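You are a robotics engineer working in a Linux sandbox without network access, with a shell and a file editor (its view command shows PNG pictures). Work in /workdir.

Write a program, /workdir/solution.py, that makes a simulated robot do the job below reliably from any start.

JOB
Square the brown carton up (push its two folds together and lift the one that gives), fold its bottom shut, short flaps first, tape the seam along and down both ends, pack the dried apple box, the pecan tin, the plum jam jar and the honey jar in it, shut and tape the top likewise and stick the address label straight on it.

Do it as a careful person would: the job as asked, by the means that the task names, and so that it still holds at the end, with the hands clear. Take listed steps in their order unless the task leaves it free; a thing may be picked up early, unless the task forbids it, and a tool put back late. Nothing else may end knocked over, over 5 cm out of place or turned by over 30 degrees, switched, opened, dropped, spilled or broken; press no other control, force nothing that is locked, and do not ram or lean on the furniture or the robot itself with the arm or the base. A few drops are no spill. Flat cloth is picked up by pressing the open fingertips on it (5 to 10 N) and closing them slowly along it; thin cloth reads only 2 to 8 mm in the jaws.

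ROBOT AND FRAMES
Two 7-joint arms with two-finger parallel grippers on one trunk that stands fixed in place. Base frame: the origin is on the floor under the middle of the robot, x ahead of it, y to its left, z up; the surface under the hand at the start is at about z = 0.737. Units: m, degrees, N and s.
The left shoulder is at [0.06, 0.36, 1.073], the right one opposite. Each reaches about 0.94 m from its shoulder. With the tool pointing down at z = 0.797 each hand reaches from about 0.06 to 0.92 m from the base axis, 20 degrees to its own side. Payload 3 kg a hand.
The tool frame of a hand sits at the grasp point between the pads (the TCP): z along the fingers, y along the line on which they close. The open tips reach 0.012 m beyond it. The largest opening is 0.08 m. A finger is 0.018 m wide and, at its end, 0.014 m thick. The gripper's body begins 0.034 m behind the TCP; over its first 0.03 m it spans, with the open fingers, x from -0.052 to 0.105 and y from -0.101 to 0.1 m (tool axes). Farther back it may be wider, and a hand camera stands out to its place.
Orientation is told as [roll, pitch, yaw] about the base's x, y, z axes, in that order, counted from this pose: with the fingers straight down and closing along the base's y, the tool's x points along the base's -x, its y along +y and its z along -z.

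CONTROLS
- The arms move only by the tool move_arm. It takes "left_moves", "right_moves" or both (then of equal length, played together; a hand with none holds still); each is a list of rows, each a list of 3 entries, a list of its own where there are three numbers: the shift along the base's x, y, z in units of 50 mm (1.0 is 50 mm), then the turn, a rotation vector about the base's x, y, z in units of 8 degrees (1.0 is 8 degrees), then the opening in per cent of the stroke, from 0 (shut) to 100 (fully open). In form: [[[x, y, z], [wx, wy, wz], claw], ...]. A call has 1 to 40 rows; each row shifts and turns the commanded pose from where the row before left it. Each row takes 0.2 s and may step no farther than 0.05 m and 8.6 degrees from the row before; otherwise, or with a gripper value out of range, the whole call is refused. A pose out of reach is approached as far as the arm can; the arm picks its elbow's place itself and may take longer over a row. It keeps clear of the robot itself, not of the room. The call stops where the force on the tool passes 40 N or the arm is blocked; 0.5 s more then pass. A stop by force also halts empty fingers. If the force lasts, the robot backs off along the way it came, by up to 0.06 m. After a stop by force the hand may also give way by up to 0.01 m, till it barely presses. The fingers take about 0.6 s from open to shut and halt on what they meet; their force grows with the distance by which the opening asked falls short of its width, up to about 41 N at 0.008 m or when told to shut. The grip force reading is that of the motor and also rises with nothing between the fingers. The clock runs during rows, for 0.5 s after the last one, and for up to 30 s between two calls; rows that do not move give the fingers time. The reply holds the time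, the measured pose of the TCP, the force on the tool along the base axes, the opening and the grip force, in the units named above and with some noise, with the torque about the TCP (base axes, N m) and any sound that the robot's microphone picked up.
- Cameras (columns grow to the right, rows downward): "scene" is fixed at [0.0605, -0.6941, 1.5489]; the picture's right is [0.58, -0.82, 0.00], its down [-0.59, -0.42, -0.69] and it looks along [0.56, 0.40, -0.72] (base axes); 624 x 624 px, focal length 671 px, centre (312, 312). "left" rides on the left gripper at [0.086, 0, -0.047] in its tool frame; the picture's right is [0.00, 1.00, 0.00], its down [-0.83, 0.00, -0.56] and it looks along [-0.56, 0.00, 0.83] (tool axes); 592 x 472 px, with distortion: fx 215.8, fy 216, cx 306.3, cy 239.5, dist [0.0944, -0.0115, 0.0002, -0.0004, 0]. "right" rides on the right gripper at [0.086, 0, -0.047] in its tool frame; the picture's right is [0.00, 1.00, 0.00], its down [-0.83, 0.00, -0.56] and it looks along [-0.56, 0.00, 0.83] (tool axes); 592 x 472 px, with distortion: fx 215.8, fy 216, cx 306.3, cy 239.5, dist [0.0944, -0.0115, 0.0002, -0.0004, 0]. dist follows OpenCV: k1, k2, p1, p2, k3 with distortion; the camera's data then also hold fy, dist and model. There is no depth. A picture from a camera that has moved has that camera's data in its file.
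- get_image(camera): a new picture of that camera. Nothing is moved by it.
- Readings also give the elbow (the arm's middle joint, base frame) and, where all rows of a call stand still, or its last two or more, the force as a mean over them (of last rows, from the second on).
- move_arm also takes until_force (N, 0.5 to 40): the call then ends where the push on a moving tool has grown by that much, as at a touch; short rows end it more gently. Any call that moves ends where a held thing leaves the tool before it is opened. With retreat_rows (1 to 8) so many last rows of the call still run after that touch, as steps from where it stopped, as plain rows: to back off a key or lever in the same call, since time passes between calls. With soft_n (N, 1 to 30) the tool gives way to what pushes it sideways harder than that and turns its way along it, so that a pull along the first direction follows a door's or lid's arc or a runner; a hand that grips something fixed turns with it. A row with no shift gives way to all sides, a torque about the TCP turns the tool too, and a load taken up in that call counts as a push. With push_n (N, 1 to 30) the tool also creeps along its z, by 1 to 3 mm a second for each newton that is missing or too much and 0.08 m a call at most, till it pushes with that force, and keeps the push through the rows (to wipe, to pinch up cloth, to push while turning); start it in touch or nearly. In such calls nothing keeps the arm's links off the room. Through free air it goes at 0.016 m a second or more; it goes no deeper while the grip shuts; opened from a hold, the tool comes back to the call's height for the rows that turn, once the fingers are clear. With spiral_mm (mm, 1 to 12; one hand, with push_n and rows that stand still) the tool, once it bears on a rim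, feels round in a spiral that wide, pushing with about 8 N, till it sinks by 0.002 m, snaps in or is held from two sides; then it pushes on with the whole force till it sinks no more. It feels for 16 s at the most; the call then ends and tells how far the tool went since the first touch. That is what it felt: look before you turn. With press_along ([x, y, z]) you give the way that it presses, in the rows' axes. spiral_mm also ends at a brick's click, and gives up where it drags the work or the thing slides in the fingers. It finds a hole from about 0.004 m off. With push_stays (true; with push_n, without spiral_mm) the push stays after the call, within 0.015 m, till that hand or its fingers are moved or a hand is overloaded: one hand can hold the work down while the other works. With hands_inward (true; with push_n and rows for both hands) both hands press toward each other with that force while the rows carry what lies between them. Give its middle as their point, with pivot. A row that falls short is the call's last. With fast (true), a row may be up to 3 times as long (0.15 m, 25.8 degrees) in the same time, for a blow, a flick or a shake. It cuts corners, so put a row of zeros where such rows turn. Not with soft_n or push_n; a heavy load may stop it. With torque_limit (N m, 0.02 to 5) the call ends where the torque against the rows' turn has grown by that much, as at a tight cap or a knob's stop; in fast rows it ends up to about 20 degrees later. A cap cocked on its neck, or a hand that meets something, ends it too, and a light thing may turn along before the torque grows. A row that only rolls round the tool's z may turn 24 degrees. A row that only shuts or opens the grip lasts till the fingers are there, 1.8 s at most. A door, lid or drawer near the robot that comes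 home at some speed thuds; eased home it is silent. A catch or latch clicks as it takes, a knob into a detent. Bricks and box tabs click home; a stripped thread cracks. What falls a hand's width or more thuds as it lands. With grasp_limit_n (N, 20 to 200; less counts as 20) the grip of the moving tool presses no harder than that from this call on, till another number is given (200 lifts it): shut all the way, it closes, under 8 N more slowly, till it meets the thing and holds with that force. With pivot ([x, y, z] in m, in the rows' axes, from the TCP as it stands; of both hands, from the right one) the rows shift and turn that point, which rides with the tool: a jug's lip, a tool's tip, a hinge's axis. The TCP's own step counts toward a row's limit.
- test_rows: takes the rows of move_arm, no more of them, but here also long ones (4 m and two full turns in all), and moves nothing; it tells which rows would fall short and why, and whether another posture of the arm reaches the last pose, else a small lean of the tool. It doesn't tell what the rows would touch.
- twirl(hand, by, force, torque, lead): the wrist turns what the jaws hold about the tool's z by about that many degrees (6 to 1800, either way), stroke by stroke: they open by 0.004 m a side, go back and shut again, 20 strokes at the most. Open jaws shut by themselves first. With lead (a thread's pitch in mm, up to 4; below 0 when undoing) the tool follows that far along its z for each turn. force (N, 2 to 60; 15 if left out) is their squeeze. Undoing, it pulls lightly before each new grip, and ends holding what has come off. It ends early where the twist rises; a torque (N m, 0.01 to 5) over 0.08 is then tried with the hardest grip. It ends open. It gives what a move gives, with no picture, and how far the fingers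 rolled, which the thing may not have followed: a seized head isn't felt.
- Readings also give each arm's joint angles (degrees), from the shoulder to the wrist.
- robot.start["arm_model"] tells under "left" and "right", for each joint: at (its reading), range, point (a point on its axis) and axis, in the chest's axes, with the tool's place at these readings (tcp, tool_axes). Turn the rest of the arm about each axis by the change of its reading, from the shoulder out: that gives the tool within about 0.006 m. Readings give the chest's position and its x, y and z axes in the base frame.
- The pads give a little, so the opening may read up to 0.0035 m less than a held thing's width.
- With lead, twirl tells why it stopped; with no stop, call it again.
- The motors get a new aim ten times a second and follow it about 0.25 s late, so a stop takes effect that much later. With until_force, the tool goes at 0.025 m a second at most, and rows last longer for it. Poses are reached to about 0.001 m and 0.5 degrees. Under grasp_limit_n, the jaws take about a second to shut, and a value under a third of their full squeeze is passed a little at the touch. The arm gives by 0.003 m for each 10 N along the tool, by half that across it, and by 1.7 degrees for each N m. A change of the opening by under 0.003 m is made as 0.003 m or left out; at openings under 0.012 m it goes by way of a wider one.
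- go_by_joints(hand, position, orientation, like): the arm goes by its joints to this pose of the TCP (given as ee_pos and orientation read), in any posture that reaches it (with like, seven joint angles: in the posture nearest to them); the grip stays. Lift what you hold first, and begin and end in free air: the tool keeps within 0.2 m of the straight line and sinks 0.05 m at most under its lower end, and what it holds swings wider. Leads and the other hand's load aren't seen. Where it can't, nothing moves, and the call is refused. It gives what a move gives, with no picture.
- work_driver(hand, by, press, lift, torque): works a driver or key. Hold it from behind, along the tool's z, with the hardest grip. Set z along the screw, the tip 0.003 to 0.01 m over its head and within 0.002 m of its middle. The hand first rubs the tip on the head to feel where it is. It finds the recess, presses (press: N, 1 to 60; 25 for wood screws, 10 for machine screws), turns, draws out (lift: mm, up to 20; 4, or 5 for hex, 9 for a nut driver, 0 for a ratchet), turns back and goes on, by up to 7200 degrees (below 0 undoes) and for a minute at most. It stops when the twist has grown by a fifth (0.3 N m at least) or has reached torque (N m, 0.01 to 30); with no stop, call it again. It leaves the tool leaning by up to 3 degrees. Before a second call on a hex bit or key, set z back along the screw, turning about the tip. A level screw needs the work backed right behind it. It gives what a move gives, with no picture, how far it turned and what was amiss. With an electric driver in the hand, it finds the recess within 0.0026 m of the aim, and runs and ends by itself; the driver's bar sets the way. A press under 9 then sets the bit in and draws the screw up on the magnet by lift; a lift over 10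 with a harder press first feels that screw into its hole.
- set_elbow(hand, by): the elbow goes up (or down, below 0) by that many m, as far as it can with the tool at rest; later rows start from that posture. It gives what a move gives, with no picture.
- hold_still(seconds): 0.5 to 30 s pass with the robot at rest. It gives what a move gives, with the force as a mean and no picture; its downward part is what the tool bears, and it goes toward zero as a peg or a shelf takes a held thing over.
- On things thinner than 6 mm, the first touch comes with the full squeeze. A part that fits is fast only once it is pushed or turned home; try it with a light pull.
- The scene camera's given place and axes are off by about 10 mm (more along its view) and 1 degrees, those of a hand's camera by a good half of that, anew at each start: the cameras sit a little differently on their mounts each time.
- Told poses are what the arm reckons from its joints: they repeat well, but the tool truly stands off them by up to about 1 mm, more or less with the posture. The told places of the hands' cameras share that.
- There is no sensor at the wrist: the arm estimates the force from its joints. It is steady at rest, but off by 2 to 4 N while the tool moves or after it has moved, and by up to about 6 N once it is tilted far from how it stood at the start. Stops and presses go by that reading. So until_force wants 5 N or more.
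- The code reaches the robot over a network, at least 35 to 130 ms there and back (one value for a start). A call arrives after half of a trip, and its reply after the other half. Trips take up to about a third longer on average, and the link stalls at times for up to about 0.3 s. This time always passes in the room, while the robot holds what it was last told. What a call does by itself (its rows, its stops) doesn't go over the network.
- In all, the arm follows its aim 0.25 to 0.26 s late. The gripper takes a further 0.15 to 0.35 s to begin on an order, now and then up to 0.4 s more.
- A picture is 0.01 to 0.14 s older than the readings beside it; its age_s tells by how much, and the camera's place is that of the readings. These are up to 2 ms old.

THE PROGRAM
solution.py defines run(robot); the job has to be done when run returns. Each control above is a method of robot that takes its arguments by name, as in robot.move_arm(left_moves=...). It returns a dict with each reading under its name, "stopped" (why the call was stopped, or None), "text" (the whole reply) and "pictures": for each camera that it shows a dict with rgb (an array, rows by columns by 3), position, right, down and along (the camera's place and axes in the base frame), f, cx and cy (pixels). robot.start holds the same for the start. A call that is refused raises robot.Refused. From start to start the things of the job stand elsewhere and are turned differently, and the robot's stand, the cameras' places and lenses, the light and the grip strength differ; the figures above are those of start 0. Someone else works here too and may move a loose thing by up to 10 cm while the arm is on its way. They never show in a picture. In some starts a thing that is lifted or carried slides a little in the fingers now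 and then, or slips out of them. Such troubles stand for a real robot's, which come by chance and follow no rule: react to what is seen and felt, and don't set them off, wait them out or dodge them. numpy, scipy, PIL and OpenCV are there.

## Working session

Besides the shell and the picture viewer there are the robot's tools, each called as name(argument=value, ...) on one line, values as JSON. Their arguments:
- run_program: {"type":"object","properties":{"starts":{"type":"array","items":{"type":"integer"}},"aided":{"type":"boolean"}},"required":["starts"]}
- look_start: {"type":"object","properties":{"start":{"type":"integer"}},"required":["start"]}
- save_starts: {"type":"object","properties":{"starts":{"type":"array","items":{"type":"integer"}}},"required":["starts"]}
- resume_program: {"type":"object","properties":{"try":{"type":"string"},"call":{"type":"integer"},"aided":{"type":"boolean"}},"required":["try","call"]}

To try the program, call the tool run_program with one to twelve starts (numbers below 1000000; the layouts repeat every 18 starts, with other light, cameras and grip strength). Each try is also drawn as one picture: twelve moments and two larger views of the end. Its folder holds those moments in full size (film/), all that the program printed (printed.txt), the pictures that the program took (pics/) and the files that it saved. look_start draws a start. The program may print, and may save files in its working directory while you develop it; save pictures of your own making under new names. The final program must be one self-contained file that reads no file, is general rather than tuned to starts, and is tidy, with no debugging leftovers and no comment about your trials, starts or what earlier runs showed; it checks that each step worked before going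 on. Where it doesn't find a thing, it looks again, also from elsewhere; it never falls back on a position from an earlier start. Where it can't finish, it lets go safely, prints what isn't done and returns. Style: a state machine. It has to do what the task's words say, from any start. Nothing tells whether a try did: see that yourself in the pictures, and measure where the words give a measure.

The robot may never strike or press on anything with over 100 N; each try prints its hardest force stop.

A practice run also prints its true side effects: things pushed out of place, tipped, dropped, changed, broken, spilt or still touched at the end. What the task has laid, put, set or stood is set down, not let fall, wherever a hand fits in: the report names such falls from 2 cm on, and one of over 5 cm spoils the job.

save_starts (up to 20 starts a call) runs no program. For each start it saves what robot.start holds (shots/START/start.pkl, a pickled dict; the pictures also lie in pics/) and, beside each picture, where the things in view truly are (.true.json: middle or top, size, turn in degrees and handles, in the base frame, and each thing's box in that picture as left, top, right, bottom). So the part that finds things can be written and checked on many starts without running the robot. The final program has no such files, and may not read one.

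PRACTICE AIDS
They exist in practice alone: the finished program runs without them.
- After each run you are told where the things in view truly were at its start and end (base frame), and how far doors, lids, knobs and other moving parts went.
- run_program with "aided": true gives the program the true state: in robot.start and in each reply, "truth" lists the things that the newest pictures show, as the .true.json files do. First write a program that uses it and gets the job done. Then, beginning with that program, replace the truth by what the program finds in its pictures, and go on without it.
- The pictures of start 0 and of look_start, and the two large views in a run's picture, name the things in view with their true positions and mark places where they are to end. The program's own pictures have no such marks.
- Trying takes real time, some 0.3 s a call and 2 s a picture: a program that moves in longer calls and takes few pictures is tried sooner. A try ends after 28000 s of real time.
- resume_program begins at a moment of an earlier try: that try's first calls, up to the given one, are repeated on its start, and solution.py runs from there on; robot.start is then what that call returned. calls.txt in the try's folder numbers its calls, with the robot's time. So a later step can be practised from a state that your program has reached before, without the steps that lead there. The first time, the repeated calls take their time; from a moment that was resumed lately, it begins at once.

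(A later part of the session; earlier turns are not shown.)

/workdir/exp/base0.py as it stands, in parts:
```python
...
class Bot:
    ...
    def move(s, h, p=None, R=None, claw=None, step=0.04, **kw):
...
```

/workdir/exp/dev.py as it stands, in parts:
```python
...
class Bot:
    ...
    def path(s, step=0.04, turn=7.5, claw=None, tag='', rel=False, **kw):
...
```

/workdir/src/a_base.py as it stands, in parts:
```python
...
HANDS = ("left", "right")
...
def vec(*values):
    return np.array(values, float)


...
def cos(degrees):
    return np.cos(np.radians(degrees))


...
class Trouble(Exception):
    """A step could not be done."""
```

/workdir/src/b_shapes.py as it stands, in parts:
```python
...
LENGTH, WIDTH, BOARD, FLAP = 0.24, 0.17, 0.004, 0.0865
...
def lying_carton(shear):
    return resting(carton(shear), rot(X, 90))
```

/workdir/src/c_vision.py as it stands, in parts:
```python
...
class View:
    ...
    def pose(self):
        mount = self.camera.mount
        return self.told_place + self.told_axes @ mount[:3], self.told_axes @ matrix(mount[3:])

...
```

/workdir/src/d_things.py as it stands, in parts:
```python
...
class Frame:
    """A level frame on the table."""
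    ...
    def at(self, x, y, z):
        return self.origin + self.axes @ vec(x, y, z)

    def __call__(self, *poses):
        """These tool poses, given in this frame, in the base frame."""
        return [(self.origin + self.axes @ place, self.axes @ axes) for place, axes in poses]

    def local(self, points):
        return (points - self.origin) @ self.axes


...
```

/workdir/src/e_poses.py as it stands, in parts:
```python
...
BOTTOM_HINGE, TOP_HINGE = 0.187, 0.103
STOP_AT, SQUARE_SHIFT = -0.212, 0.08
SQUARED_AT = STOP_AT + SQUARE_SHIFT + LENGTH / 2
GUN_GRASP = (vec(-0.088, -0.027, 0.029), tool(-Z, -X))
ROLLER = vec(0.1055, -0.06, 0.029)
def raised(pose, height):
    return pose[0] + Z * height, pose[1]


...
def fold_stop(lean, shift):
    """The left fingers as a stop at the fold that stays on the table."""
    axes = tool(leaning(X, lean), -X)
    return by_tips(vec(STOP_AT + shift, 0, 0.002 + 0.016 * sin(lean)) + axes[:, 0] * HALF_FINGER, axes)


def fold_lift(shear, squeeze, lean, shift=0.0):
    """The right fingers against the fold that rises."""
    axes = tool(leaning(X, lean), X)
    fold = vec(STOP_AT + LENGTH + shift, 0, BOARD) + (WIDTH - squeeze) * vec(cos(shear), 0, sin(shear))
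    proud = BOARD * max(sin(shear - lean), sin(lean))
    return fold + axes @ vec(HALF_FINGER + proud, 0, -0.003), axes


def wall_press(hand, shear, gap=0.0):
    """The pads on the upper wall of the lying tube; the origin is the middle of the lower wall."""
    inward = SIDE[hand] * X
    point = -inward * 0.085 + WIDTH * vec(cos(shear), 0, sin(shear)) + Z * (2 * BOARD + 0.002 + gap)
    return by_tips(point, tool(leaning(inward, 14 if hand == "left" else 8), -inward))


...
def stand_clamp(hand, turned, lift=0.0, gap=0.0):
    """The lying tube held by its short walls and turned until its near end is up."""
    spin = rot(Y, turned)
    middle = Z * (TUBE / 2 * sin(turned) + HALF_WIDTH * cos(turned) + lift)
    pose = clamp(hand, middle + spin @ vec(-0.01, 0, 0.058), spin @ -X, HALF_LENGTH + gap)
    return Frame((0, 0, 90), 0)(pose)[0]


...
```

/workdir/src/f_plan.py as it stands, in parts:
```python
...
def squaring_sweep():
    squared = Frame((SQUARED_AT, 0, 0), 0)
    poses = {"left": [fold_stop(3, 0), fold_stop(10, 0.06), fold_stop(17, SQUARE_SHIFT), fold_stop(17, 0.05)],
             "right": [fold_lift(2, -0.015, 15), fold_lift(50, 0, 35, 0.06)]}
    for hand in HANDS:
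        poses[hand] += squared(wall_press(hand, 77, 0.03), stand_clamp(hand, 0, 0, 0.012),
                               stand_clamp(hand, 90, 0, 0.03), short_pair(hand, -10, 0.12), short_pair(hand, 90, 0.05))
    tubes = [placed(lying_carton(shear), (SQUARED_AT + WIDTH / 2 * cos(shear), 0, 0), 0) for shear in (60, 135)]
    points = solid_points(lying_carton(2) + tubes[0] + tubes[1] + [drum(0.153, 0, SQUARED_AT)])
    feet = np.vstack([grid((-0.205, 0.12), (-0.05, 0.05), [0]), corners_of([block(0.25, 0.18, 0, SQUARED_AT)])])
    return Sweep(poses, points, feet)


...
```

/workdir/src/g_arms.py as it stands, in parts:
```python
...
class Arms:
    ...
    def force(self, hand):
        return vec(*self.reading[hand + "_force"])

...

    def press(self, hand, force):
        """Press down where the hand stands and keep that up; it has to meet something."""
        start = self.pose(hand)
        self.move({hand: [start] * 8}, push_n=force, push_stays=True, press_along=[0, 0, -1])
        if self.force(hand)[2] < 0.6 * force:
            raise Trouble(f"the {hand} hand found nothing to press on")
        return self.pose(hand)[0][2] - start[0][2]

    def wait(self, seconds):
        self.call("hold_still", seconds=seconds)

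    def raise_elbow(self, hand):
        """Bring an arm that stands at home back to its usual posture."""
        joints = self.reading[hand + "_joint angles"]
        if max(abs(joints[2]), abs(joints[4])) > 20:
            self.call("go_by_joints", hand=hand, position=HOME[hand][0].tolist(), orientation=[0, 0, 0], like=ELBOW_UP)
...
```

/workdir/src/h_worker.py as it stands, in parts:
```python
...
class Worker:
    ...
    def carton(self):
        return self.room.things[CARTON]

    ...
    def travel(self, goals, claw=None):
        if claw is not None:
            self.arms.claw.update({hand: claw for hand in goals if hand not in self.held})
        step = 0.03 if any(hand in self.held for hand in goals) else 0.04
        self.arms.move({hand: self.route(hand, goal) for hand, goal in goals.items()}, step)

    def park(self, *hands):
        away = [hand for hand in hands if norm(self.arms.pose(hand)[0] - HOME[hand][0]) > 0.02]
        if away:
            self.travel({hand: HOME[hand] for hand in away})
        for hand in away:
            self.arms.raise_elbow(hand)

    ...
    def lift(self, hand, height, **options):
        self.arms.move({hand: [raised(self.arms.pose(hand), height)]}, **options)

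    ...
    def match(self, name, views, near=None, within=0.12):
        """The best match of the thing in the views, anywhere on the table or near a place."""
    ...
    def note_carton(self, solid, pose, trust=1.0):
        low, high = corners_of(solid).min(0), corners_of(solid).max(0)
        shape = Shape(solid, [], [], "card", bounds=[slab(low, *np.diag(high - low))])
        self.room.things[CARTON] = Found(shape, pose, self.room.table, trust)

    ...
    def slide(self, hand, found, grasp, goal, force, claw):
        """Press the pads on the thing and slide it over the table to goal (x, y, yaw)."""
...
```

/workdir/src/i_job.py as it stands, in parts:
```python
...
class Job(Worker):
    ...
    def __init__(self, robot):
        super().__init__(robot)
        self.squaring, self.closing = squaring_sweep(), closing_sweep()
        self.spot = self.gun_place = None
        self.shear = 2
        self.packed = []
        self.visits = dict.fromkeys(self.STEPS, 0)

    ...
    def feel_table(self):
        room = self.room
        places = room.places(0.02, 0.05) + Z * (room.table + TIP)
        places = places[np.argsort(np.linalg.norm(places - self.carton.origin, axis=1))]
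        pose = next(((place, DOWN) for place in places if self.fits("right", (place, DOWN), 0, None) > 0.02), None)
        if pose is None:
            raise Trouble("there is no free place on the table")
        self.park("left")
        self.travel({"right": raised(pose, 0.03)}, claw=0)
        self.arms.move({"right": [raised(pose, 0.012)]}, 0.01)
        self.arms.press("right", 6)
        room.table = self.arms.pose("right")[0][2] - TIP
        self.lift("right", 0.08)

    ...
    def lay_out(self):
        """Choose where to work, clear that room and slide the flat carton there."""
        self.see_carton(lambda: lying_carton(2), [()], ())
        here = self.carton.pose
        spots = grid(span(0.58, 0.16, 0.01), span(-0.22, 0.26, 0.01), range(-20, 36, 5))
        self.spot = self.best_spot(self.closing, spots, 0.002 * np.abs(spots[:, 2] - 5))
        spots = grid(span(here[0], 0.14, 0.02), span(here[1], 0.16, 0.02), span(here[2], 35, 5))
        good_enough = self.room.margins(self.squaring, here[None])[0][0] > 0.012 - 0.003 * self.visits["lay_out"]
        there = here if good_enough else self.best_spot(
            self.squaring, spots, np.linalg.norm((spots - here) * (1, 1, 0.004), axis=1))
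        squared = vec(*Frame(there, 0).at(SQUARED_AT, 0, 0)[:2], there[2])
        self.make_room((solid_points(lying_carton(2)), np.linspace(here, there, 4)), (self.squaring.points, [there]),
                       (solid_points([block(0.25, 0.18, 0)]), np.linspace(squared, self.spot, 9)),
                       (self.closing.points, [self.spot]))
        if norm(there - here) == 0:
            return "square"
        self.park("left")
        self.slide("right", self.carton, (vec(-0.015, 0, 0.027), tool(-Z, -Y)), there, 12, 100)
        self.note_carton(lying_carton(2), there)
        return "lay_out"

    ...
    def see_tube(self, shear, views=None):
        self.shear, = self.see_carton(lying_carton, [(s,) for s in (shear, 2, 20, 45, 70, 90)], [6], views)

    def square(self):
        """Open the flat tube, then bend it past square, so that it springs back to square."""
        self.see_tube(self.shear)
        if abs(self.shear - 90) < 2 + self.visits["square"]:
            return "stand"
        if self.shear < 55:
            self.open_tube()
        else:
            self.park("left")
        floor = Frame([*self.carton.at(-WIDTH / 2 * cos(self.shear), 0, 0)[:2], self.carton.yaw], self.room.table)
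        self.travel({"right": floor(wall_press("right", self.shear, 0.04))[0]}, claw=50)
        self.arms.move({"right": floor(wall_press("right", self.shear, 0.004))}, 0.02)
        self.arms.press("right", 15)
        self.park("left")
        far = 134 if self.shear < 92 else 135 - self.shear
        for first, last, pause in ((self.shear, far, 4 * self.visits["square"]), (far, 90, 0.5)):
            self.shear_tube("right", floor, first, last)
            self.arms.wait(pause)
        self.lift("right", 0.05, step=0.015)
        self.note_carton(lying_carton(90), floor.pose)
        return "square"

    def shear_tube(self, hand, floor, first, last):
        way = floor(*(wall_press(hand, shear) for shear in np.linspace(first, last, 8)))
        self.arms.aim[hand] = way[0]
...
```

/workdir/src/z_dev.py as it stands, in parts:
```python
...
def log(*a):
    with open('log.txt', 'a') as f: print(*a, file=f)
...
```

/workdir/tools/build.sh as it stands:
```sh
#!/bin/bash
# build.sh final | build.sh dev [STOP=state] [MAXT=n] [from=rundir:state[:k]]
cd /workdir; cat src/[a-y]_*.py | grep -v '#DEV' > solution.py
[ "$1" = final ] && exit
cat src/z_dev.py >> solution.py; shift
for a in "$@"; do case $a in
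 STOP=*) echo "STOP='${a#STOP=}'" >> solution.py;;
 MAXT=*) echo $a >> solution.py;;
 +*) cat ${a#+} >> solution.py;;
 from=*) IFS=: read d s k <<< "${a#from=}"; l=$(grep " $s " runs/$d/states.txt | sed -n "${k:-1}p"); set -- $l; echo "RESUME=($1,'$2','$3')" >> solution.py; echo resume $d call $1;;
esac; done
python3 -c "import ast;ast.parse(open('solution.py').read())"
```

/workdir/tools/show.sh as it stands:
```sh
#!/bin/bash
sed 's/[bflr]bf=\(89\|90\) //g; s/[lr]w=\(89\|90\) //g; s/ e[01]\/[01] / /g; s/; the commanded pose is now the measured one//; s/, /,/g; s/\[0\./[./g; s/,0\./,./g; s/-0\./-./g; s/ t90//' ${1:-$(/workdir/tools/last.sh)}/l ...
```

View /workdir/runs/046_start7/film.png

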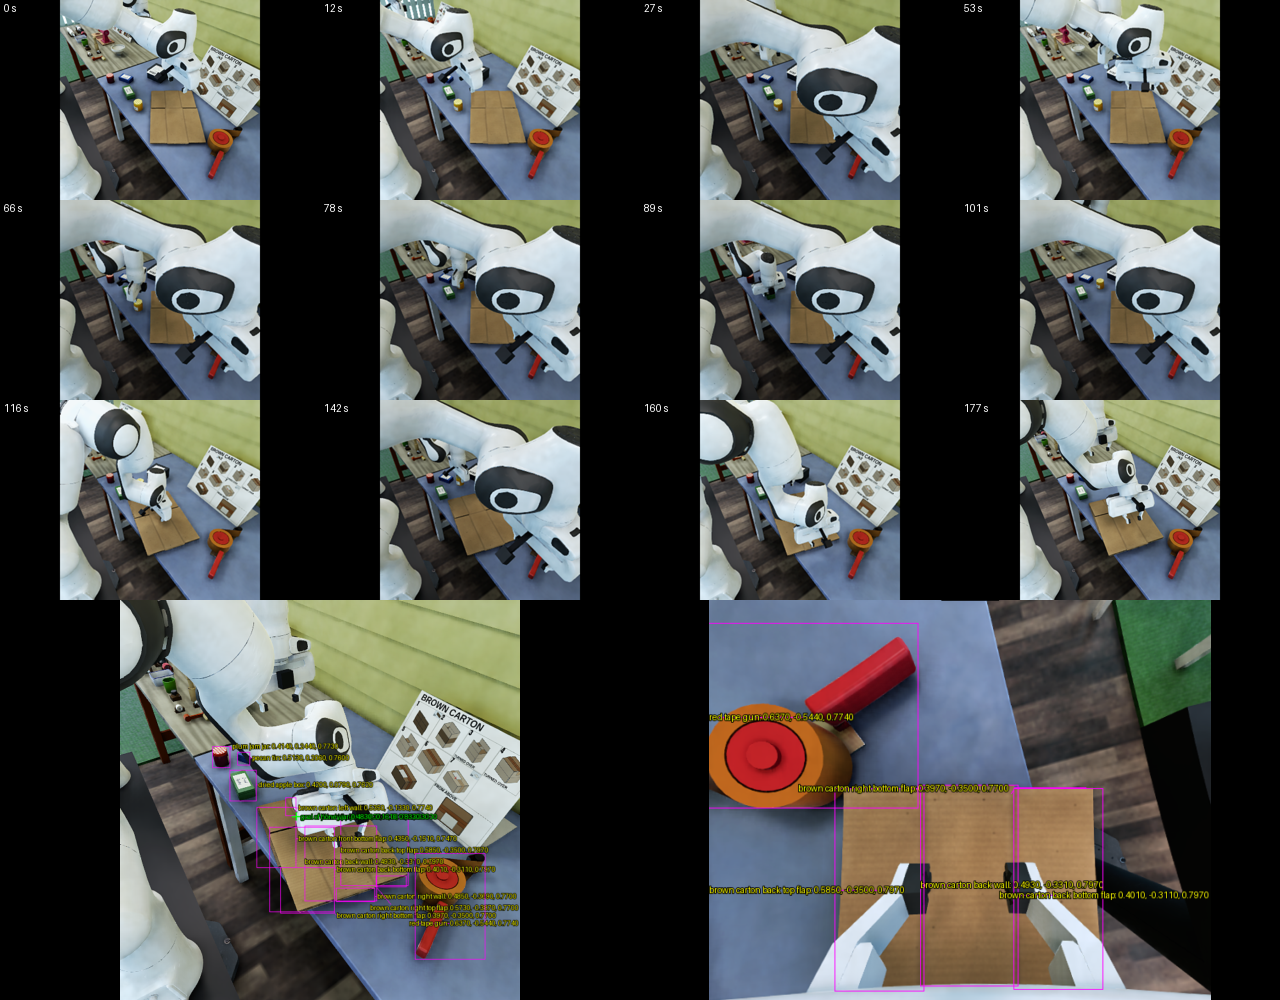

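```bash
cd /workdir
cat > tools/ed.py <<'E'
"""usage: from ed import *; rep(file, old, new); fn(file, name, newtext) replaces a def/class block"""
import re,glob
def _p(f): return glob.glob('/workdir/src/%s_*.py'%f)[0] if len(f)==1 else f
def rep(f,a,b,n=1):
    p=_p(f); s=open(p).read()
    assert s.count(a)>=1, 'missing in %s: %s'%(f,a[:70])
    assert n==0 or s.count(a)==n, '%d times: %s'%(s.count(a),a[:70])
    open(p,'w').write(s.replace(a,b))
def fn(f,name,new):
    p=_p(f); L=open(p).read().split('\n')
    idx=[i for i,l in enumerate(L) if re.match(r'( {4})?(def|class) %s\b'%name,l)]
    assert len(idx)==1,(name,idx)
    i=idx[0]; ind=len(L[i])-len(L[i].lstrip()); j=i+1
    while j<len(L) and (not L[j].strip() or len(L[j])-len(L[j].lstrip())>ind): j+=1
    if new.strip():
        while not L[j-1].strip(): j-=1
        L[i:j]=new.strip('\n').split('\n')
    else: L[i:j]=[]
    open(p,'w').write('\n'.join(L))
E
cat > /tmp/e.py <<'E'
import sys; sys.path.insert(0,'/workdir/tools')
from ed import *
rep('e','''STOP_AT, SQUARE_SHIFT = -0.212, 0.08
SQUARED_AT = STOP_AT + SQUARE_SHIFT + LENGTH / 2
''','''STOP_AT, SQUARE_SHIFT = -0.212, 0.08
SQUARED_AT = STOP_AT + SQUARE_SHIFT + LENGTH / 2
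''')
fn('e','wall_press','')
rep('f','''"right": [fold_lift(2, -0.015, 15), fold_lift(50, 0, 35, 0.06)]}''','''"right": [fold_lift(2, -0.015, 15), fold_lift(50, 0, 35, 0.06), fold_lift(135, 0, 35, SQUARE_SHIFT)]}''')
rep('f','''squared(wall_press(hand, 77, 0.03), stand_clamp(hand, 0, 0, 0.012),
                               stand_clamp(hand, 90, 0, 0.03), short_pair''','''squared(stand_clamp(hand, 0, 0, 0.012), stand_clamp(hand, 90, 0, 0.03),
                               short_pair''')
fn('i','square','''
    def square(self):
        """Open the flat tube, then bend it past square, so that it springs back to square."""
        self.see_tube(self.shear)
        if abs(self.shear - 90) < 1.5 + self.visits["square"]:
            return "stand"
        flat = Frame([*self.carton.at(WIDTH / 2 * (1 - cos(self.shear)), 0, 0)[:2], self.carton.yaw], self.room.table)
        if self.shear < 70:
            shift = np.clip(flat.local(self.squared.origin)[0] - SQUARED_AT, 0.01, SQUARE_SHIFT)
            self.open_tube(flat, shift)
        else:
            shift = 0.007
            self.travel({"right": raised(flat(fold_lift(self.shear - 3, 0, 35, shift))[0], 0.03)}, claw=50)
            self.arms.move({"right": flat(fold_lift(self.shear, 0, 35, shift))}, 0.01)
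            self.arms.press("right", 20)
        self.park("left")
        self.shear_tube(flat, shift, 135, 15)
        self.arms.wait(HOLD * self.visits["square"] ** 2)
        self.arms.move({"right": flat(*(fold_lift(shear, -0.003, 35, shift) for shear in range(125, 74, -10)))}, 0.012)
        self.lift("right", 0.05)
        self.shear = 90
        self.note_carton(lying_carton(90), [*flat.at(SQUARED_AT + shift - SQUARE_SHIFT, 0, 0)[:2], flat.yaw])
        return "square"
''')
fn('i','shear_tube','''
    def shear_tube(self, flat, shift, shear, force):
        """Lead the upper right fold on its arc while pressing the tube on the table, so that it cannot slide."""
        way = flat(*(fold_lift(angle, 0.001, 35, shift) for angle in np.linspace(self.shear, shear, 6)))
        self.arms.aim["right"] = way[0]
        self.arms.move({"right": way[1:]}, 0.01, touching=True, push_n=force, push_stays=True, press_along=[0, 0, -1])
        self.shear = shear
''')
fn('i','open_tube','''
    def open_tube(self, flat, shift):
        """Push the two folds together and lift the one that gives, until the tube is square."""
        def fold(*stages, step):
            self.arms.move({"right": flat(*(fold_lift(*stage) for stage in stages))}, step)

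        first = fold_lift(2, -0.015, 15)
        if self.shear > 6:
            first = fold_lift(self.shear, 0, np.clip(self.shear - 10, 15, 35), 0.02)
        goals = dict(zip(HANDS, flat(fold_stop(3, 0), first)))
        self.travel({hand: raised(goal, 0.06) for hand, goal in goals.items()}, claw=50)
        self.arms.move({hand: [goal] for hand, goal in goals.items()}, 0.02)
        if self.shear <= 6:
            fold((2, 0.011, 15), step=0.003)
            fold((6, 0.013, 15), (10, 0.015, 15), step=0.005)
        elif self.shear < 30:
            fold((self.shear, 0.007, 15), step=0.005)
        if self.shear < 20:
            fold((20, 0.005, 15), (30, 0.002, 20), step=0.01)
        for shear, lean, share in ((40, 5, 0.375), (50, 10, 0.75), (60, 16, 1), (70, 16, 1)):
            poses = flat(fold_stop(lean, share * shift), fold_lift(max(shear, self.shear), 0.001, 35, share * shift))
            self.arms.move({hand: [pose] for hand, pose in zip(HANDS, poses)}, 0.01)
        self.shear = 70
        if self.arms.press("right", 20) < -0.015:
            raise Trouble("the fold did not come up")
        for back, shear in ((0.012, 80), (0.028, 90)):
            self.arms.move({"left": flat(fold_stop(16, shift - back))}, 0.005, touching=True)
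            self.shear_tube(flat, shift, shear, 20)
        self.arms.move({"left": flat(fold_stop(16, shift - 0.05))}, 0.01)
        self.note_carton(lying_carton(90), [*flat.at(SQUARED_AT + shift - SQUARE_SHIFT, 0, 0)[:2], flat.yaw])
''')
rep('i','HOLD * ','0.5 * ')
rep('f','fold_stop(17, 0.05)]','fold_stop(17, 0.03)]')
rep('i','''        squared = vec(*Frame(there, 0).at(SQUARED_AT, 0, 0)[:2], there[2])
''','''        self.squared = Frame([*Frame(there, 0).at(SQUARED_AT, 0, 0)[:2], there[2]], self.room.table)
''')
rep('i','np.linspace(squared, self.spot, 9)','np.linspace(self.squared.pose, self.spot, 9)')
rep('i','self.spot = self.gun_place = None','self.spot = self.squared = self.gun_place = None')
rep('i','''        self.arms.move({"right": [raised(pose, 0.012)]}, 0.01)
        self.arms.press("right", 6)''','''        self.arms.move({"right": [raised(pose, 0.006)]}, 0.01)
        self.arms.press("right", 12)''')
rep('g','if self.force(hand)[2] < 0.6 * force:','if self.force(hand)[2] < 0.5 * force:')
E
python3 /tmp/e.py && tools/build.sh dev STOP=tape_bottom MAXT=0
```

```text
(no output)
```

run_program(starts=[0,7,15], aided=true)

```text
start 0: the program ran to its end; ended at 98 s after 47 calls; force stops 0; side effects: none; picture: runs/047_start0/film.png
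truly, at the start (base frame, m): brown carton middle [0.626, -0.223, 0.739], turned -100.0 degrees; dried apple box middle [0.572, 0.027, 0.754], turned -103.0 degrees; brown carton inside top [0.582, -0.215, 0.826], turned -100.0 degrees; pecan tin middle [0.679, 0.162, 0.752], turned -87.0 degrees; plum jam jar middle [0.661, 0.063, 0.766], turned 106.0 degrees; honey jar middle [0.492, 0.071, 0.766], turned 81.0 degrees; address label middle [0.788, 0.063, 0.812], turned -72.0 degrees; brown carton back wall middle [0.596, -0.39, 0.749], turned to 178.0 degrees (shut 90.0, open 0.0); brown carton back bottom flap middle [0.503, -0.374, 0.749], turned to 0.0 degrees (shut 90.0, open 0.0); brown carton right wall middle [0.59, -0.425, 0.742], turned to 2.0 degrees (shut 90.0, open 0.0); brown carton right bottom flap middle [0.501, -0.409, 0.742], turned to -0.0 degrees (shut 90.0, open 0.0); brown carton back top flap middle [0.688, -0.407, 0.749], turned to 0.0 degrees (shut 90.0, open 0.0); brown carton front bottom flap middle [0.533, -0.207, 0.739], turned to 0.0 degrees (shut 90.0, open 0.0); brown carton left wall middle [0.632, -0.189, 0.746], turned to 2.0 degrees (shut 90.0, open 0.0); brown carton right top flap middle [0.678, -0.441, 0.742], turned to -0.0 degrees (shut 90.0, open 0.0); brown carton left bottom flap middle [0.543, -0.173, 0.746], turned to 0.0 degrees (shut 90.0, open 0.0)
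truly, at the end (base frame, m): brown carton middle [0.568, -0.187, 0.739], turned -98.0 degrees; dried apple box middle [0.516, 0.218, 0.754], turned -149.0 degrees; brown carton inside top [0.524, -0.181, 0.826], turned -98.0 degrees; pecan tin middle [0.679, 0.162, 0.752], turned -87.0 degrees; plum jam jar middle [0.661, 0.063, 0.766], turned 106.0 degrees; honey jar middle [0.492, 0.071, 0.766], turned 81.0 degrees; address label middle [0.788, 0.063, 0.812], turned -72.0 degrees; brown carton back wall middle [0.545, -0.355, 0.749], turned to 178.0 degrees (shut 90.0, open 0.0); brown carton left wall middle [0.573, -0.152, 0.746], turned to 2.0 degrees (shut 90.0, open 0.0); brown carton front bottom flap middle [0.475, -0.174, 0.739], turned to 0.0 degrees (shut 90.0, open 0.0); brown carton front top flap middle [0.661, -0.2, 0.739], turned to 0.0 degrees (shut 90.0, open 0.0); brown carton left bottom flap middle [0.484, -0.14, 0.746], turned to 0.0 degrees (shut 90.0, open 0.0); brown carton back bottom flap middle [0.452, -0.343, 0.749], turned to 0.0 degrees (shut 90.0, open 0.0); brown carton right wall middle [0.54, -0.39, 0.742], turned to 2.0 degrees (shut 90.0, open 0.0); brown carton left top flap middle [0.662, -0.164, 0.746], turned to 0.0 degrees (shut 90.0, open 0.0); brown carton back top flap middle [0.638, -0.368, 0.749], turned to 0.0 degrees (shut 90.0, open 0.0)
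truly, parts that move: brown carton back wall turns from 90 (shut) to 0 (open) degrees: 178 at the start, 178 to 178 on the way, 178 at the end; brown carton back bottom flap turns from 90 (shut) to 0 (open) degrees: 0 at the start, 0 to 0 on the way, 0 at the end; brown carton right wall turns from 90 (shut) to 0 (open) degrees: 2 at the start, 2 to 2 on the way, 2 at the end; brown carton right bottom flap turns from 90 (shut) to 0 (open) degrees: -0 at the start, -0 to -0 on the way, -0 at the end; brown carton back top flap turns from 90 (shut) to 0 (open) degrees: 0 at the start, 0 to 0 on the way, 0 at the end; brown carton front bottom flap turns from 90 (shut) to 0 (open) degrees: 0 at the start, 0 to 0 on the way, 0 at the end; brown carton left wall turns from 90 (shut) to 0 (open) degrees: 2 at the start, 2 to 2 on the way, 2 at the end; brown carton right top flap turns from 90 (shut) to 0 (open) degrees: -0 at the start, -0 to -0 on the way, -0 at the end

start 7: the program ran to its end; ended at 120 s after 61 calls; force stops 0; side effects: none; picture: runs/047_start7/film.png
truly, at the start (base frame, m): brown carton middle [0.65, -0.17, 0.747], turned -122.0 degrees; dried apple box middle [0.461, 0.055, 0.762], turned -97.0 degrees; brown carton inside top [0.612, -0.146, 0.833], turned -122.0 degrees; pecan tin middle [0.513, 0.206, 0.76], turned 119.0 degrees; plum jam jar middle [0.414, 0.244, 0.773], turned 98.0 degrees; honey jar middle [0.452, -0.095, 0.773], turned -88.0 degrees; address label middle [0.697, 0.105, 0.82], turned -69.0 degrees; brown carton back wall middle [0.561, -0.314, 0.757], turned to 178.0 degrees (shut 90.0, open 0.0); brown carton right wall middle [0.542, -0.344, 0.75], turned to 2.0 degrees (shut 90.0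, open 0.0); brown carton back bottom flap middle [0.481, -0.265, 0.757], turned to 0.0 degrees (shut 90.0, open 0.0); brown carton right bottom flap middle [0.466, -0.297, 0.75], turned to -0.0 degrees (shut 90.0, open 0.0); brown carton back top flap middle [0.641, -0.364, 0.757], turned to 0.0 degrees (shut 90.0, open 0.0); brown carton right top flap middle [0.619, -0.392, 0.75], turned to -0.0 degrees (shut 90.0, open 0.0); label feeder middle [0.722, 0.114, 0.782], turned -69.0 degrees; brown carton front bottom flap middle [0.571, -0.121, 0.747], turned to 0.0 degrees (shut 90.0, open 0.0); brown carton left wall middle [0.669, -0.14, 0.754], turned to 2.0 degrees (shut 90.0, open 0.0)
truly, at the end (base frame, m): brown carton middle [0.547, -0.146, 0.747], turned -108.0 degrees; dried apple box middle [0.42, 0.079, 0.762], turned -97.0 degrees; brown carton inside top [0.504, -0.133, 0.833], turned -108.0 degrees; pecan tin middle [0.513, 0.206, 0.76], turned 119.0 degrees; plum jam jar middle [0.414, 0.244, 0.773], turned 98.0 degrees; honey jar middle [0.56, 0.08, 0.773], turned -88.0 degrees; address label middle [0.697, 0.105, 0.82], turned -69.0 degrees; brown carton back wall middle [0.495, -0.308, 0.757], turned to 178.0 degrees (shut 90.0, open 0.0); brown carton front bottom flap middle [0.457, -0.118, 0.747], turned to 0.0 degrees (shut 90.0, open 0.0); brown carton left wall middle [0.558, -0.113, 0.754], turned to 2.0 degrees (shut 90.0, open 0.0); brown carton back bottom flap middle [0.406, -0.28, 0.757], turned to 0.0 degrees (shut 90.0, open 0.0); brown carton left bottom flap middle [0.472, -0.085, 0.754], turned to 0.0 degrees (shut 90.0, open 0.0); brown carton right wall middle [0.485, -0.342, 0.75], turned to 2.0 degrees (shut 90.0, open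 0.0); brown carton front top flap middle [0.636, -0.175, 0.747], turned to 0.0 degrees (shut 90.0, open 0.0); brown carton back top flap middle [0.585, -0.337, 0.757], turned to 0.0 degrees (shut 90.0, open 0.0); brown carton left top flap middle [0.643, -0.14, 0.754], turned to 0.0 degrees (shut 90.0, open 0.0)
truly, parts that move: brown carton back wall turns from 90 (shut) to 0 (open) degrees: 178 at the start, 178 to 178 on the way, 178 at the end; brown carton right wall turns from 90 (shut) to 0 (open) degrees: 2 at the start, 2 to 2 on the way, 2 at the end; brown carton back bottom flap turns from 90 (shut) to 0 (open) degrees: 0 at the start, 0 to 0 on the way, 0 at the end; brown carton right bottom flap turns from 90 (shut) to 0 (open) degrees: -0 at the start, -0 to -0 on the way, -0 at the end; brown carton back top flap turns from 90 (shut) to 0 (open) degrees: 0 at the start, 0 to 0 on the way, 0 at the end; brown carton right top flap turns from 90 (shut) to 0 (open) degrees: -0 at the start, -0 to -0 on the way, -0 at the end; brown carton front bottom flap turns from 90 (shut) to 0 (open) degrees: 0 at the start, 0 to 0 on the way, 0 at the end; brown carton left wall turns from 90 (shut) to 0 (open) degrees: 2 at the start, 2 to 2 on the way, 2 at the end

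start 15: the program ran to its end; ended at 44 s after 22 calls; force stops 1, the hardest at 40 N; side effects: none; picture: runs/047_start15/film.png
truly, at the start (base frame, m): brown carton middle [0.733, -0.28, 0.743], turned -114.0 degrees; dried apple box middle [0.571, 0.111, 0.758], turned -20.0 degrees; brown carton inside top [0.692, -0.261, 0.829], turned -114.0 degrees; pecan tin middle [0.714, 0.053, 0.756], turned -134.0 degrees; plum jam jar middle [0.881, -0.159, 0.769], turned -37.0 degrees; honey jar middle [0.576, -0.004, 0.769], turned -103.0 degrees; address label middle [0.837, 0.005, 0.816], turned -79.0 degrees; brown carton back bottom flap middle [0.577, -0.396, 0.752], turned to 0.0 degrees (shut 90.0, open 0.0); brown carton right bottom flap middle [0.566, -0.429, 0.746], turned to -0.0 degrees (shut 90.0, open 0.0); brown carton back wall middle [0.662, -0.434, 0.752], turned to 178.0 degrees (shut 90.0, open 0.0); brown carton right wall middle [0.648, -0.467, 0.746], turned to 2.0 degrees (shut 90.0, open 0.0); brown carton front bottom flap middle [0.647, -0.241, 0.743], turned to 0.0 degrees (shut 90.0, open 0.0); brown carton left bottom flap middle [0.665, -0.21, 0.75], turned to 0.0 degrees (shut 90.0, open 0.0); brown carton back top flap middle [0.748, -0.473, 0.752], turned to 0.0 degrees (shut 90.0, open 0.0); label feeder middle [0.862, 0.01, 0.778], turned -79.0 degrees; brown carton left wall middle [0.747, -0.248, 0.75], turned to 2.0 degrees (shut 90.0, open 0.0)
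truly, at the end (base frame, m): brown carton middle [0.733, -0.28, 0.743], turned -114.0 degrees; dried apple box middle [0.571, 0.111, 0.758], turned -20.0 degrees; brown carton inside top [0.692, -0.261, 0.829], turned -114.0 degrees; pecan tin middle [0.714, 0.053, 0.756], turned -134.0 degrees; plum jam jar middle [0.881, -0.159, 0.769], turned -37.0 degrees; honey jar middle [0.576, -0.004, 0.769], turned -103.0 degrees; address label middle [0.837, 0.005, 0.816], turned -79.0 degrees; brown carton front bottom flap middle [0.647, -0.241, 0.743], turned to 0.0 degrees (shut 90.0, open 0.0); brown carton back bottom flap middle [0.577, -0.396, 0.752], turned to 0.0 degrees (shut 90.0, open 0.0); brown carton left bottom flap middle [0.665, -0.21, 0.75], turned to 0.0 degrees (shut 90.0, open 0.0); brown carton right bottom flap middle [0.566, -0.429, 0.746], turned to -0.0 degrees (shut 90.0, open 0.0); brown carton back wall middle [0.662, -0.434, 0.752], turned to 178.0 degrees (shut 90.0, open 0.0); brown carton left wall middle [0.747, -0.248, 0.75], turned to 2.0 degrees (shut 90.0, open 0.0); brown carton right wall middle [0.648, -0.467, 0.746], turned to 2.0 degrees (shut 90.0, open 0.0); brown carton front top flap middle [0.818, -0.318, 0.743], turned to 0.0 degrees (shut 90.0, open 0.0); brown carton back top flap middle [0.748, -0.473, 0.752], turned to 0.0 degrees (shut 90.0, open 0.0)
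truly, parts that move: brown carton back bottom flap turns from 90 (shut) to 0 (open) degrees: 0 at the start, 0 to 0 on the way, 0 at the end; brown carton right bottom flap turns from 90 (shut) to 0 (open) degrees: -0 at the start, -0 to -0 on the way, -0 at the end; brown carton back wall turns from 90 (shut) to 0 (open) degrees: 178 at the start, 178 to 178 on the way, 178 at the end; brown carton right wall turns from 90 (shut) to 0 (open) degrees: 2 at the start, 2 to 2 on the way, 2 at the end; brown carton front bottom flap turns from 90 (shut) to 0 (open) degrees: 0 at the start, 0 to 0 on the way, 0 at the end; brown carton left bottom flap turns from 90 (shut) to 0 (open) degrees: 0 at the start, 0 to 0 on the way, 0 at the end; brown carton back top flap turns from 90 (shut) to 0 (open) degrees: 0 at the start, 0 to 0 on the way, 0 at the end; brown carton left wall turns from 90 (shut) to 0 (open) degrees: 2 at the start, 2 to 2 on the way, 2 at the end
```

```bash
cd /workdir && for s in 0 7 15; do tail -9 runs/047_start$s/log.txt | cut -c1-260; echo; done
```

```text
  File "solution.py", line 1830, in wrapped
    with open('states.txt', 'a') as f: print(NC[0], name, dump(self), file=f)
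                                                          ~~~~^^^^^^
  File "solution.py", line 1816, in dump
    return base64.b64encode(zlib.compress(pickle.dumps(d))).decode()
                                          ~~~~~~~~~~~~^^^
_pickle.PicklingError: Can't pickle <class '<run_path>.Frame'>: import of module '<run_path>' failed

END lay_out t98 real72

  File "solution.py", line 1830, in wrapped
    with open('states.txt', 'a') as f: print(NC[0], name, dump(self), file=f)
                                                          ~~~~^^^^^^
  File "solution.py", line 1816, in dump
    return base64.b64encode(zlib.compress(pickle.dumps(d))).decode()
                                          ~~~~~~~~~~~~^^^
_pickle.PicklingError: Can't pickle <class '<run_path>.Frame'>: import of module '<run_path>' failed

END lay_out t120 real89

   see plum jam jar 0.884,-0.159,-1.147 trust 0.92 shape0 err 3,0 0.0
   see honey jar 0.577,-0.001,0.561 trust 0.97 shape0 err 1,3 0.0
#18 >park L 369,500,1099 F1,0,-0 w80   
#19 park L 370,500,1100 F-1,-0,2 w80   
#20 >feel_table R 540,-280,784 F0,-1,0 w0 lw2  
#21 feel_table R 540,-280,759 F0,-1,1 w0 lw2  
#22 feel_table R 540,-280,753 F0,-0,1 w0 e6 lw2  !! stopped in row 4 (right hand): the force on the tool passed its limit at 40 N (the readings are from after the stop); the commanded pose is now the measured one
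TROUBLE survey stopped in row 4 (right hand): the force on the tool passed its limit at 40 N (the readings are from after the stop); the commanded pose is now the measured one
END survey t44 real31
```

```bash
cd /workdir
cat > /tmp/e.py <<'E'
import sys; sys.path.insert(0,'/workdir/tools')
from ed import *
rep('i','''self.squared = Frame([*Frame(there, 0).at(SQUARED_AT, 0, 0)[:2], there[2]], self.room.table)''','''self.squared = Frame(there, 0).moved(SQUARED_AT).pose''')
rep('i','self.squared.pose','self.squared')
rep('i','flat.local(self.squared.origin)[0]','flat.local(self.squared)[0]')
rep('i','[*flat.at(SQUARED_AT + shift - SQUARE_SHIFT, 0, 0)[:2], flat.yaw]','flat.moved(SQUARED_AT + shift - SQUARE_SHIFT).pose',2)
rep('i','Frame([*self.carton.at(WIDTH / 2 * (1 - cos(self.shear)), 0, 0)[:2], self.carton.yaw], self.room.table)','self.carton.moved(WIDTH / 2 * (1 - cos(self.shear)))')
rep('d','''    def __call__(self, *poses):''','''    def moved(self, along):
        return Frame([*self.at(along, 0, 0)[:2], self.yaw], self.origin[2])

    def __call__(self, *poses):''')
rep('i','''        self.arms.move({"right": [raised(pose, 0.006)]}, 0.01)
        self.arms.press("right", 12)''','''        self.arms.move({"right": [raised(pose, 0.01)]}, 0.01)
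        if not self.arms.move({"right": [raised(pose, -0.015)]}, 0.0015, until_force=8):
            raise Trouble("the table is not where it seemed to be")
        self.arms.press("right", 10)''')
fn('g','press','''
    def press(self, hand, force):
        """Press down where the hand stands and keep that up; returns how far it sank."""
        start = self.pose(hand)[0][2]
        for _ in range(3):
            try:
                self.move({hand: [self.pose(hand)] * 7}, push_n=force, push_stays=True, press_along=[0, 0, -1])
            except Trouble:
                continue
            if self.force(hand)[2] > 0.6 * force - 2:
                return start - self.pose(hand)[0][2]
            if start - self.pose(hand)[0][2] > 0.02:
                break
        raise Trouble(f"the {hand} hand found nothing to press on")
''')
rep('i','if self.arms.press("right", 20) < -0.015:','if self.arms.press("right", 20) > 0.015:')
E
python3 /tmp/e.py && tools/build.sh dev STOP=tape_bottom MAXT=0
cat > tools/l.sh <<'E'
#!/bin/bash
# l.sh run start [from-state] [to-state]  : compact log
f=/workdir/runs/$1_start$2/log.txt
awk -v a="== $3" -v b="== ${4:-ZZZ}" 'index($0,a)==1{p=1} index($0,b)==1{exit} p' $f | grep -v -E '^#[0-9]+ (pic|>look|>park|park|lift|release|>take|>put) ' | cut -c1-${W:-210}
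E
chmod +x tools/l.sh
```

```text
(no output)
```

run_program(starts=[0,7,15], aided=true)

```text
start 0: the program ran to its end; ended at 137 s after 71 calls; force stops 1, the hardest at 40 N; side effects: pp carton right is still touched; pp carton left is still touched; picture: runs/048_start0/film.png
truly, at the start (base frame, m): brown carton middle [0.626, -0.223, 0.739], turned -100.0 degrees; dried apple box middle [0.572, 0.027, 0.754], turned -103.0 degrees; brown carton inside top [0.582, -0.215, 0.826], turned -100.0 degrees; pecan tin middle [0.679, 0.162, 0.752], turned -87.0 degrees; plum jam jar middle [0.661, 0.063, 0.766], turned 106.0 degrees; honey jar middle [0.492, 0.071, 0.766], turned 81.0 degrees; address label middle [0.788, 0.063, 0.812], turned -72.0 degrees; brown carton back wall middle [0.596, -0.39, 0.749], turned to 178.0 degrees (shut 90.0, open 0.0); brown carton back bottom flap middle [0.503, -0.374, 0.749], turned to 0.0 degrees (shut 90.0, open 0.0); brown carton right wall middle [0.59, -0.425, 0.742], turned to 2.0 degrees (shut 90.0, open 0.0); brown carton right bottom flap middle [0.501, -0.409, 0.742], turned to -0.0 degrees (shut 90.0, open 0.0); brown carton back top flap middle [0.688, -0.407, 0.749], turned to 0.0 degrees (shut 90.0, open 0.0); brown carton front bottom flap middle [0.533, -0.207, 0.739], turned to 0.0 degrees (shut 90.0, open 0.0); brown carton left wall middle [0.632, -0.189, 0.746], turned to 2.0 degrees (shut 90.0, open 0.0); brown carton right top flap middle [0.678, -0.441, 0.742], turned to -0.0 degrees (shut 90.0, open 0.0); brown carton left bottom flap middle [0.543, -0.173, 0.746], turned to 0.0 degrees (shut 90.0, open 0.0)
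truly, at the end (base frame, m): brown carton middle [0.573, -0.17, 0.739], turned -98.0 degrees; dried apple box middle [0.516, 0.219, 0.754], turned -148.0 degrees; brown carton inside top [0.528, -0.164, 0.826], turned -98.0 degrees; pecan tin middle [0.679, 0.162, 0.752], turned -87.0 degrees; plum jam jar middle [0.661, 0.063, 0.766], turned 106.0 degrees; honey jar middle [0.492, 0.071, 0.766], turned 81.0 degrees; address label middle [0.788, 0.063, 0.812], turned -72.0 degrees; brown carton left wall middle [0.588, -0.057, 0.826], turned to 84.5 degrees (shut 90.0, open 0.0); brown carton right wall middle [0.554, -0.298, 0.825], turned to 84.5 degrees (shut 90.0, open 0.0); brown carton left bottom flap middle [0.499, -0.045, 0.826], turned to 0.0 degrees (shut 90.0, open 0.0); brown carton left top flap middle [0.678, -0.07, 0.826], turned to 0.0 degrees (shut 90.0, open 0.0); brown carton back wall middle [0.57, -0.186, 0.912], turned to 95.5 degrees (shut 90.0, open 0.0); brown carton right bottom flap middle [0.465, -0.286, 0.825], turned to -0.0 degrees (shut 90.0, open 0.0); brown carton right top flap middle [0.643, -0.311, 0.825], turned to -0.0 degrees (shut 90.0, open 0.0); brown carton back bottom flap middle [0.477, -0.173, 0.912], turned to 0.0 degrees (shut 90.0, open 0.0); brown carton back top flap middle [0.663, -0.199, 0.912], turned to 0.0 degrees (shut 90.0, open 0.0)
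truly, parts that move: brown carton back wall turns from 90 (shut) to 0 (open) degrees: 178 at the start, 91.3 to 178 on the way, 95.5 at the end; brown carton back bottom flap turns from 90 (shut) to 0 (open) degrees: 0 at the start, 0 to 0 on the way, 0 at the end; brown carton right wall turns from 90 (shut) to 0 (open) degrees: 2 at the start, 2 to 88.8 on the way, 84.5 at the end; brown carton right bottom flap turns from 90 (shut) to 0 (open) degrees: -0 at the start, -0 to -0 on the way, -0 at the end; brown carton back top flap turns from 90 (shut) to 0 (open) degrees: 0 at the start, 0 to 0 on the way, 0 at the end; brown carton front bottom flap turns from 90 (shut) to 0 (open) degrees: 0 at the start, 0 to 0 on the way, 0 at the end; brown carton left wall turns from 90 (shut) to 0 (open) degrees: 2 at the start, 2 to 88.8 on the way, 84.5 at the end; brown carton right top flap turns from 90 (shut) to 0 (open) degrees: -0 at the start, -0 to -0 on the way, -0 at the end

start 7: the program ran to its end; ended at 175 s after 84 calls; force stops 0; side effects: none; picture: runs/048_start7/film.png
truly, at the start (base frame, m): brown carton middle [0.65, -0.17, 0.747], turned -122.0 degrees; dried apple box middle [0.461, 0.055, 0.762], turned -97.0 degrees; brown carton inside top [0.612, -0.146, 0.833], turned -122.0 degrees; pecan tin middle [0.513, 0.206, 0.76], turned 119.0 degrees; plum jam jar middle [0.414, 0.244, 0.773], turned 98.0 degrees; honey jar middle [0.452, -0.095, 0.773], turned -88.0 degrees; address label middle [0.697, 0.105, 0.82], turned -69.0 degrees; brown carton back wall middle [0.561, -0.314, 0.757], turned to 178.0 degrees (shut 90.0, open 0.0); brown carton right wall middle [0.542, -0.344, 0.75], turned to 2.0 degrees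 (shut 90.0, open 0.0); brown carton back bottom flap middle [0.481, -0.265, 0.757], turned to 0.0 degrees (shut 90.0, open 0.0); brown carton right bottom flap middle [0.466, -0.297, 0.75], turned to -0.0 degrees (shut 90.0, open 0.0); brown carton back top flap middle [0.641, -0.364, 0.757], turned to 0.0 degrees (shut 90.0, open 0.0); brown carton right top flap middle [0.619, -0.392, 0.75], turned to -0.0 degrees (shut 90.0, open 0.0); label feeder middle [0.722, 0.114, 0.782], turned -69.0 degrees; brown carton front bottom flap middle [0.571, -0.121, 0.747], turned to 0.0 degrees (shut 90.0, open 0.0); brown carton left wall middle [0.669, -0.14, 0.754], turned to 2.0 degrees (shut 90.0, open 0.0)
truly, at the end (base frame, m): brown carton middle [0.534, -0.14, 0.747], turned -101.0 degrees; dried apple box middle [0.42, 0.08, 0.762], turned -97.0 degrees; brown carton inside top [0.49, -0.132, 0.833], turned -101.0 degrees; pecan tin middle [0.513, 0.206, 0.76], turned 119.0 degrees; plum jam jar middle [0.601, 0.038, 0.773], turned 105.0 degrees; honey jar middle [0.619, 0.22, 0.773], turned -131.0 degrees; address label middle [0.697, 0.105, 0.82], turned -69.0 degrees; label feeder middle [0.722, 0.114, 0.782], turned -69.0 degrees; brown carton left wall middle [0.54, -0.106, 0.754], turned to 2.0 degrees (shut 90.0, open 0.0); brown carton left bottom flap middle [0.452, -0.089, 0.754], turned to 0.0 degrees (shut 90.0, open 0.0); brown carton left top flap middle [0.629, -0.123, 0.754], turned to 0.0 degrees (shut 90.0, open 0.0); brown carton front bottom flap middle [0.441, -0.122, 0.747], turned to 0.0 degrees (shut 90.0, open 0.0); brown carton front top flap middle [0.626, -0.158, 0.747], turned to 0.0 degrees (shut 90.0, open 0.0); brown carton back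 wall middle [0.501, -0.307, 0.757], turned to 178.0 degrees (shut 90.0, open 0.0); brown carton back bottom flap middle [0.409, -0.289, 0.757], turned to 0.0 degrees (shut 90.0, open 0.0); brown carton back top flap middle [0.594, -0.325, 0.757], turned to 0.0 degrees (shut 90.0, open 0.0)
truly, parts that move: brown carton back wall turns from 90 (shut) to 0 (open) degrees: 178 at the start, 178 to 178 on the way, 178 at the end; brown carton right wall turns from 90 (shut) to 0 (open) degrees: 2 at the start, 2 to 2 on the way, 2 at the end; brown carton back bottom flap turns from 90 (shut) to 0 (open) degrees: 0 at the start, 0 to 0 on the way, 0 at the end; brown carton right bottom flap turns from 90 (shut) to 0 (open) degrees: -0 at the start, -0 to -0 on the way, -0 at the end; brown carton back top flap turns from 90 (shut) to 0 (open) degrees: 0 at the start, 0 to 0 on the way, 0 at the end; brown carton right top flap turns from 90 (shut) to 0 (open) degrees: -0 at the start, -0 to -0 on the way, -0 at the end; brown carton front bottom flap turns from 90 (shut) to 0 (open) degrees: 0 at the start, 0 to 0 on the way, 0 at the end; brown carton left wall turns from 90 (shut) to 0 (open) degrees: 2 at the start, 2 to 2 on the way, 2 at the end

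start 15: the program ran to its end; ended at 83 s after 42 calls; force stops 0; side effects: none; picture: runs/048_start15/film.png
truly, at the start (base frame, m): brown carton middle [0.733, -0.28, 0.743], turned -114.0 degrees; dried apple box middle [0.571, 0.111, 0.758], turned -20.0 degrees; brown carton inside top [0.692, -0.261, 0.829], turned -114.0 degrees; pecan tin middle [0.714, 0.053, 0.756], turned -134.0 degrees; plum jam jar middle [0.881, -0.159, 0.769], turned -37.0 degrees; honey jar middle [0.576, -0.004, 0.769], turned -103.0 degrees; address label middle [0.837, 0.005, 0.816], turned -79.0 degrees; brown carton back bottom flap middle [0.577, -0.396, 0.752], turned to 0.0 degrees (shut 90.0, open 0.0); brown carton right bottom flap middle [0.566, -0.429, 0.746], turned to -0.0 degrees (shut 90.0, open 0.0); brown carton back wall middle [0.662, -0.434, 0.752], turned to 178.0 degrees (shut 90.0, open 0.0); brown carton right wall middle [0.648, -0.467, 0.746], turned to 2.0 degrees (shut 90.0, open 0.0); brown carton front bottom flap middle [0.647, -0.241, 0.743], turned to 0.0 degrees (shut 90.0, open 0.0); brown carton left bottom flap middle [0.665, -0.21, 0.75], turned to 0.0 degrees (shut 90.0, open 0.0); brown carton back top flap middle [0.748, -0.473, 0.752], turned to 0.0 degrees (shut 90.0, open 0.0); label feeder middle [0.862, 0.01, 0.778], turned -79.0 degrees; brown carton left wall middle [0.747, -0.248, 0.75], turned to 2.0 degrees (shut 90.0, open 0.0)
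truly, at the end (base frame, m): brown carton middle [0.733, -0.28, 0.743], turned -114.0 degrees; dried apple box middle [0.571, 0.111, 0.758], turned -20.0 degrees; brown carton inside top [0.692, -0.261, 0.829], turned -114.0 degrees; pecan tin middle [0.714, 0.053, 0.756], turned -134.0 degrees; plum jam jar middle [0.881, -0.159, 0.769], turned -37.0 degrees; honey jar middle [0.681, 0.18, 0.769], turned -103.0 degrees; address label middle [0.837, 0.005, 0.816], turned -79.0 degrees; label feeder middle [0.862, 0.01, 0.778], turned -79.0 degrees; brown carton left bottom flap middle [0.665, -0.21, 0.75], turned to 0.0 degrees (shut 90.0, open 0.0); brown carton right bottom flap middle [0.566, -0.429, 0.746], turned to -0.0 degrees (shut 90.0, open 0.0)
truly, parts that move: brown carton back bottom flap turns from 90 (shut) to 0 (open) degrees: 0 at the start, 0 to 0 on the way, 0 at the end; brown carton right bottom flap turns from 90 (shut) to 0 (open) degrees: -0 at the start, -0 to -0 on the way, -0 at the end; brown carton back wall turns from 90 (shut) to 0 (open) degrees: 178 at the start, 178 to 178 on the way, 178 at the end; brown carton right wall turns from 90 (shut) to 0 (open) degrees: 2 at the start, 2 to 2 on the way, 2 at the end; brown carton front bottom flap turns from 90 (shut) to 0 (open) degrees: 0 at the start, 0 to 0 on the way, 0 at the end; brown carton left bottom flap turns from 90 (shut) to 0 (open) degrees: 0 at the start, 0 to 0 on the way, 0 at the end; brown carton back top flap turns from 90 (shut) to 0 (open) degrees: 0 at the start, 0 to 0 on the way, 0 at the end; brown carton left wall turns from 90 (shut) to 0 (open) degrees: 2 at the start, 2 to 2 on the way, 2 at the end
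```

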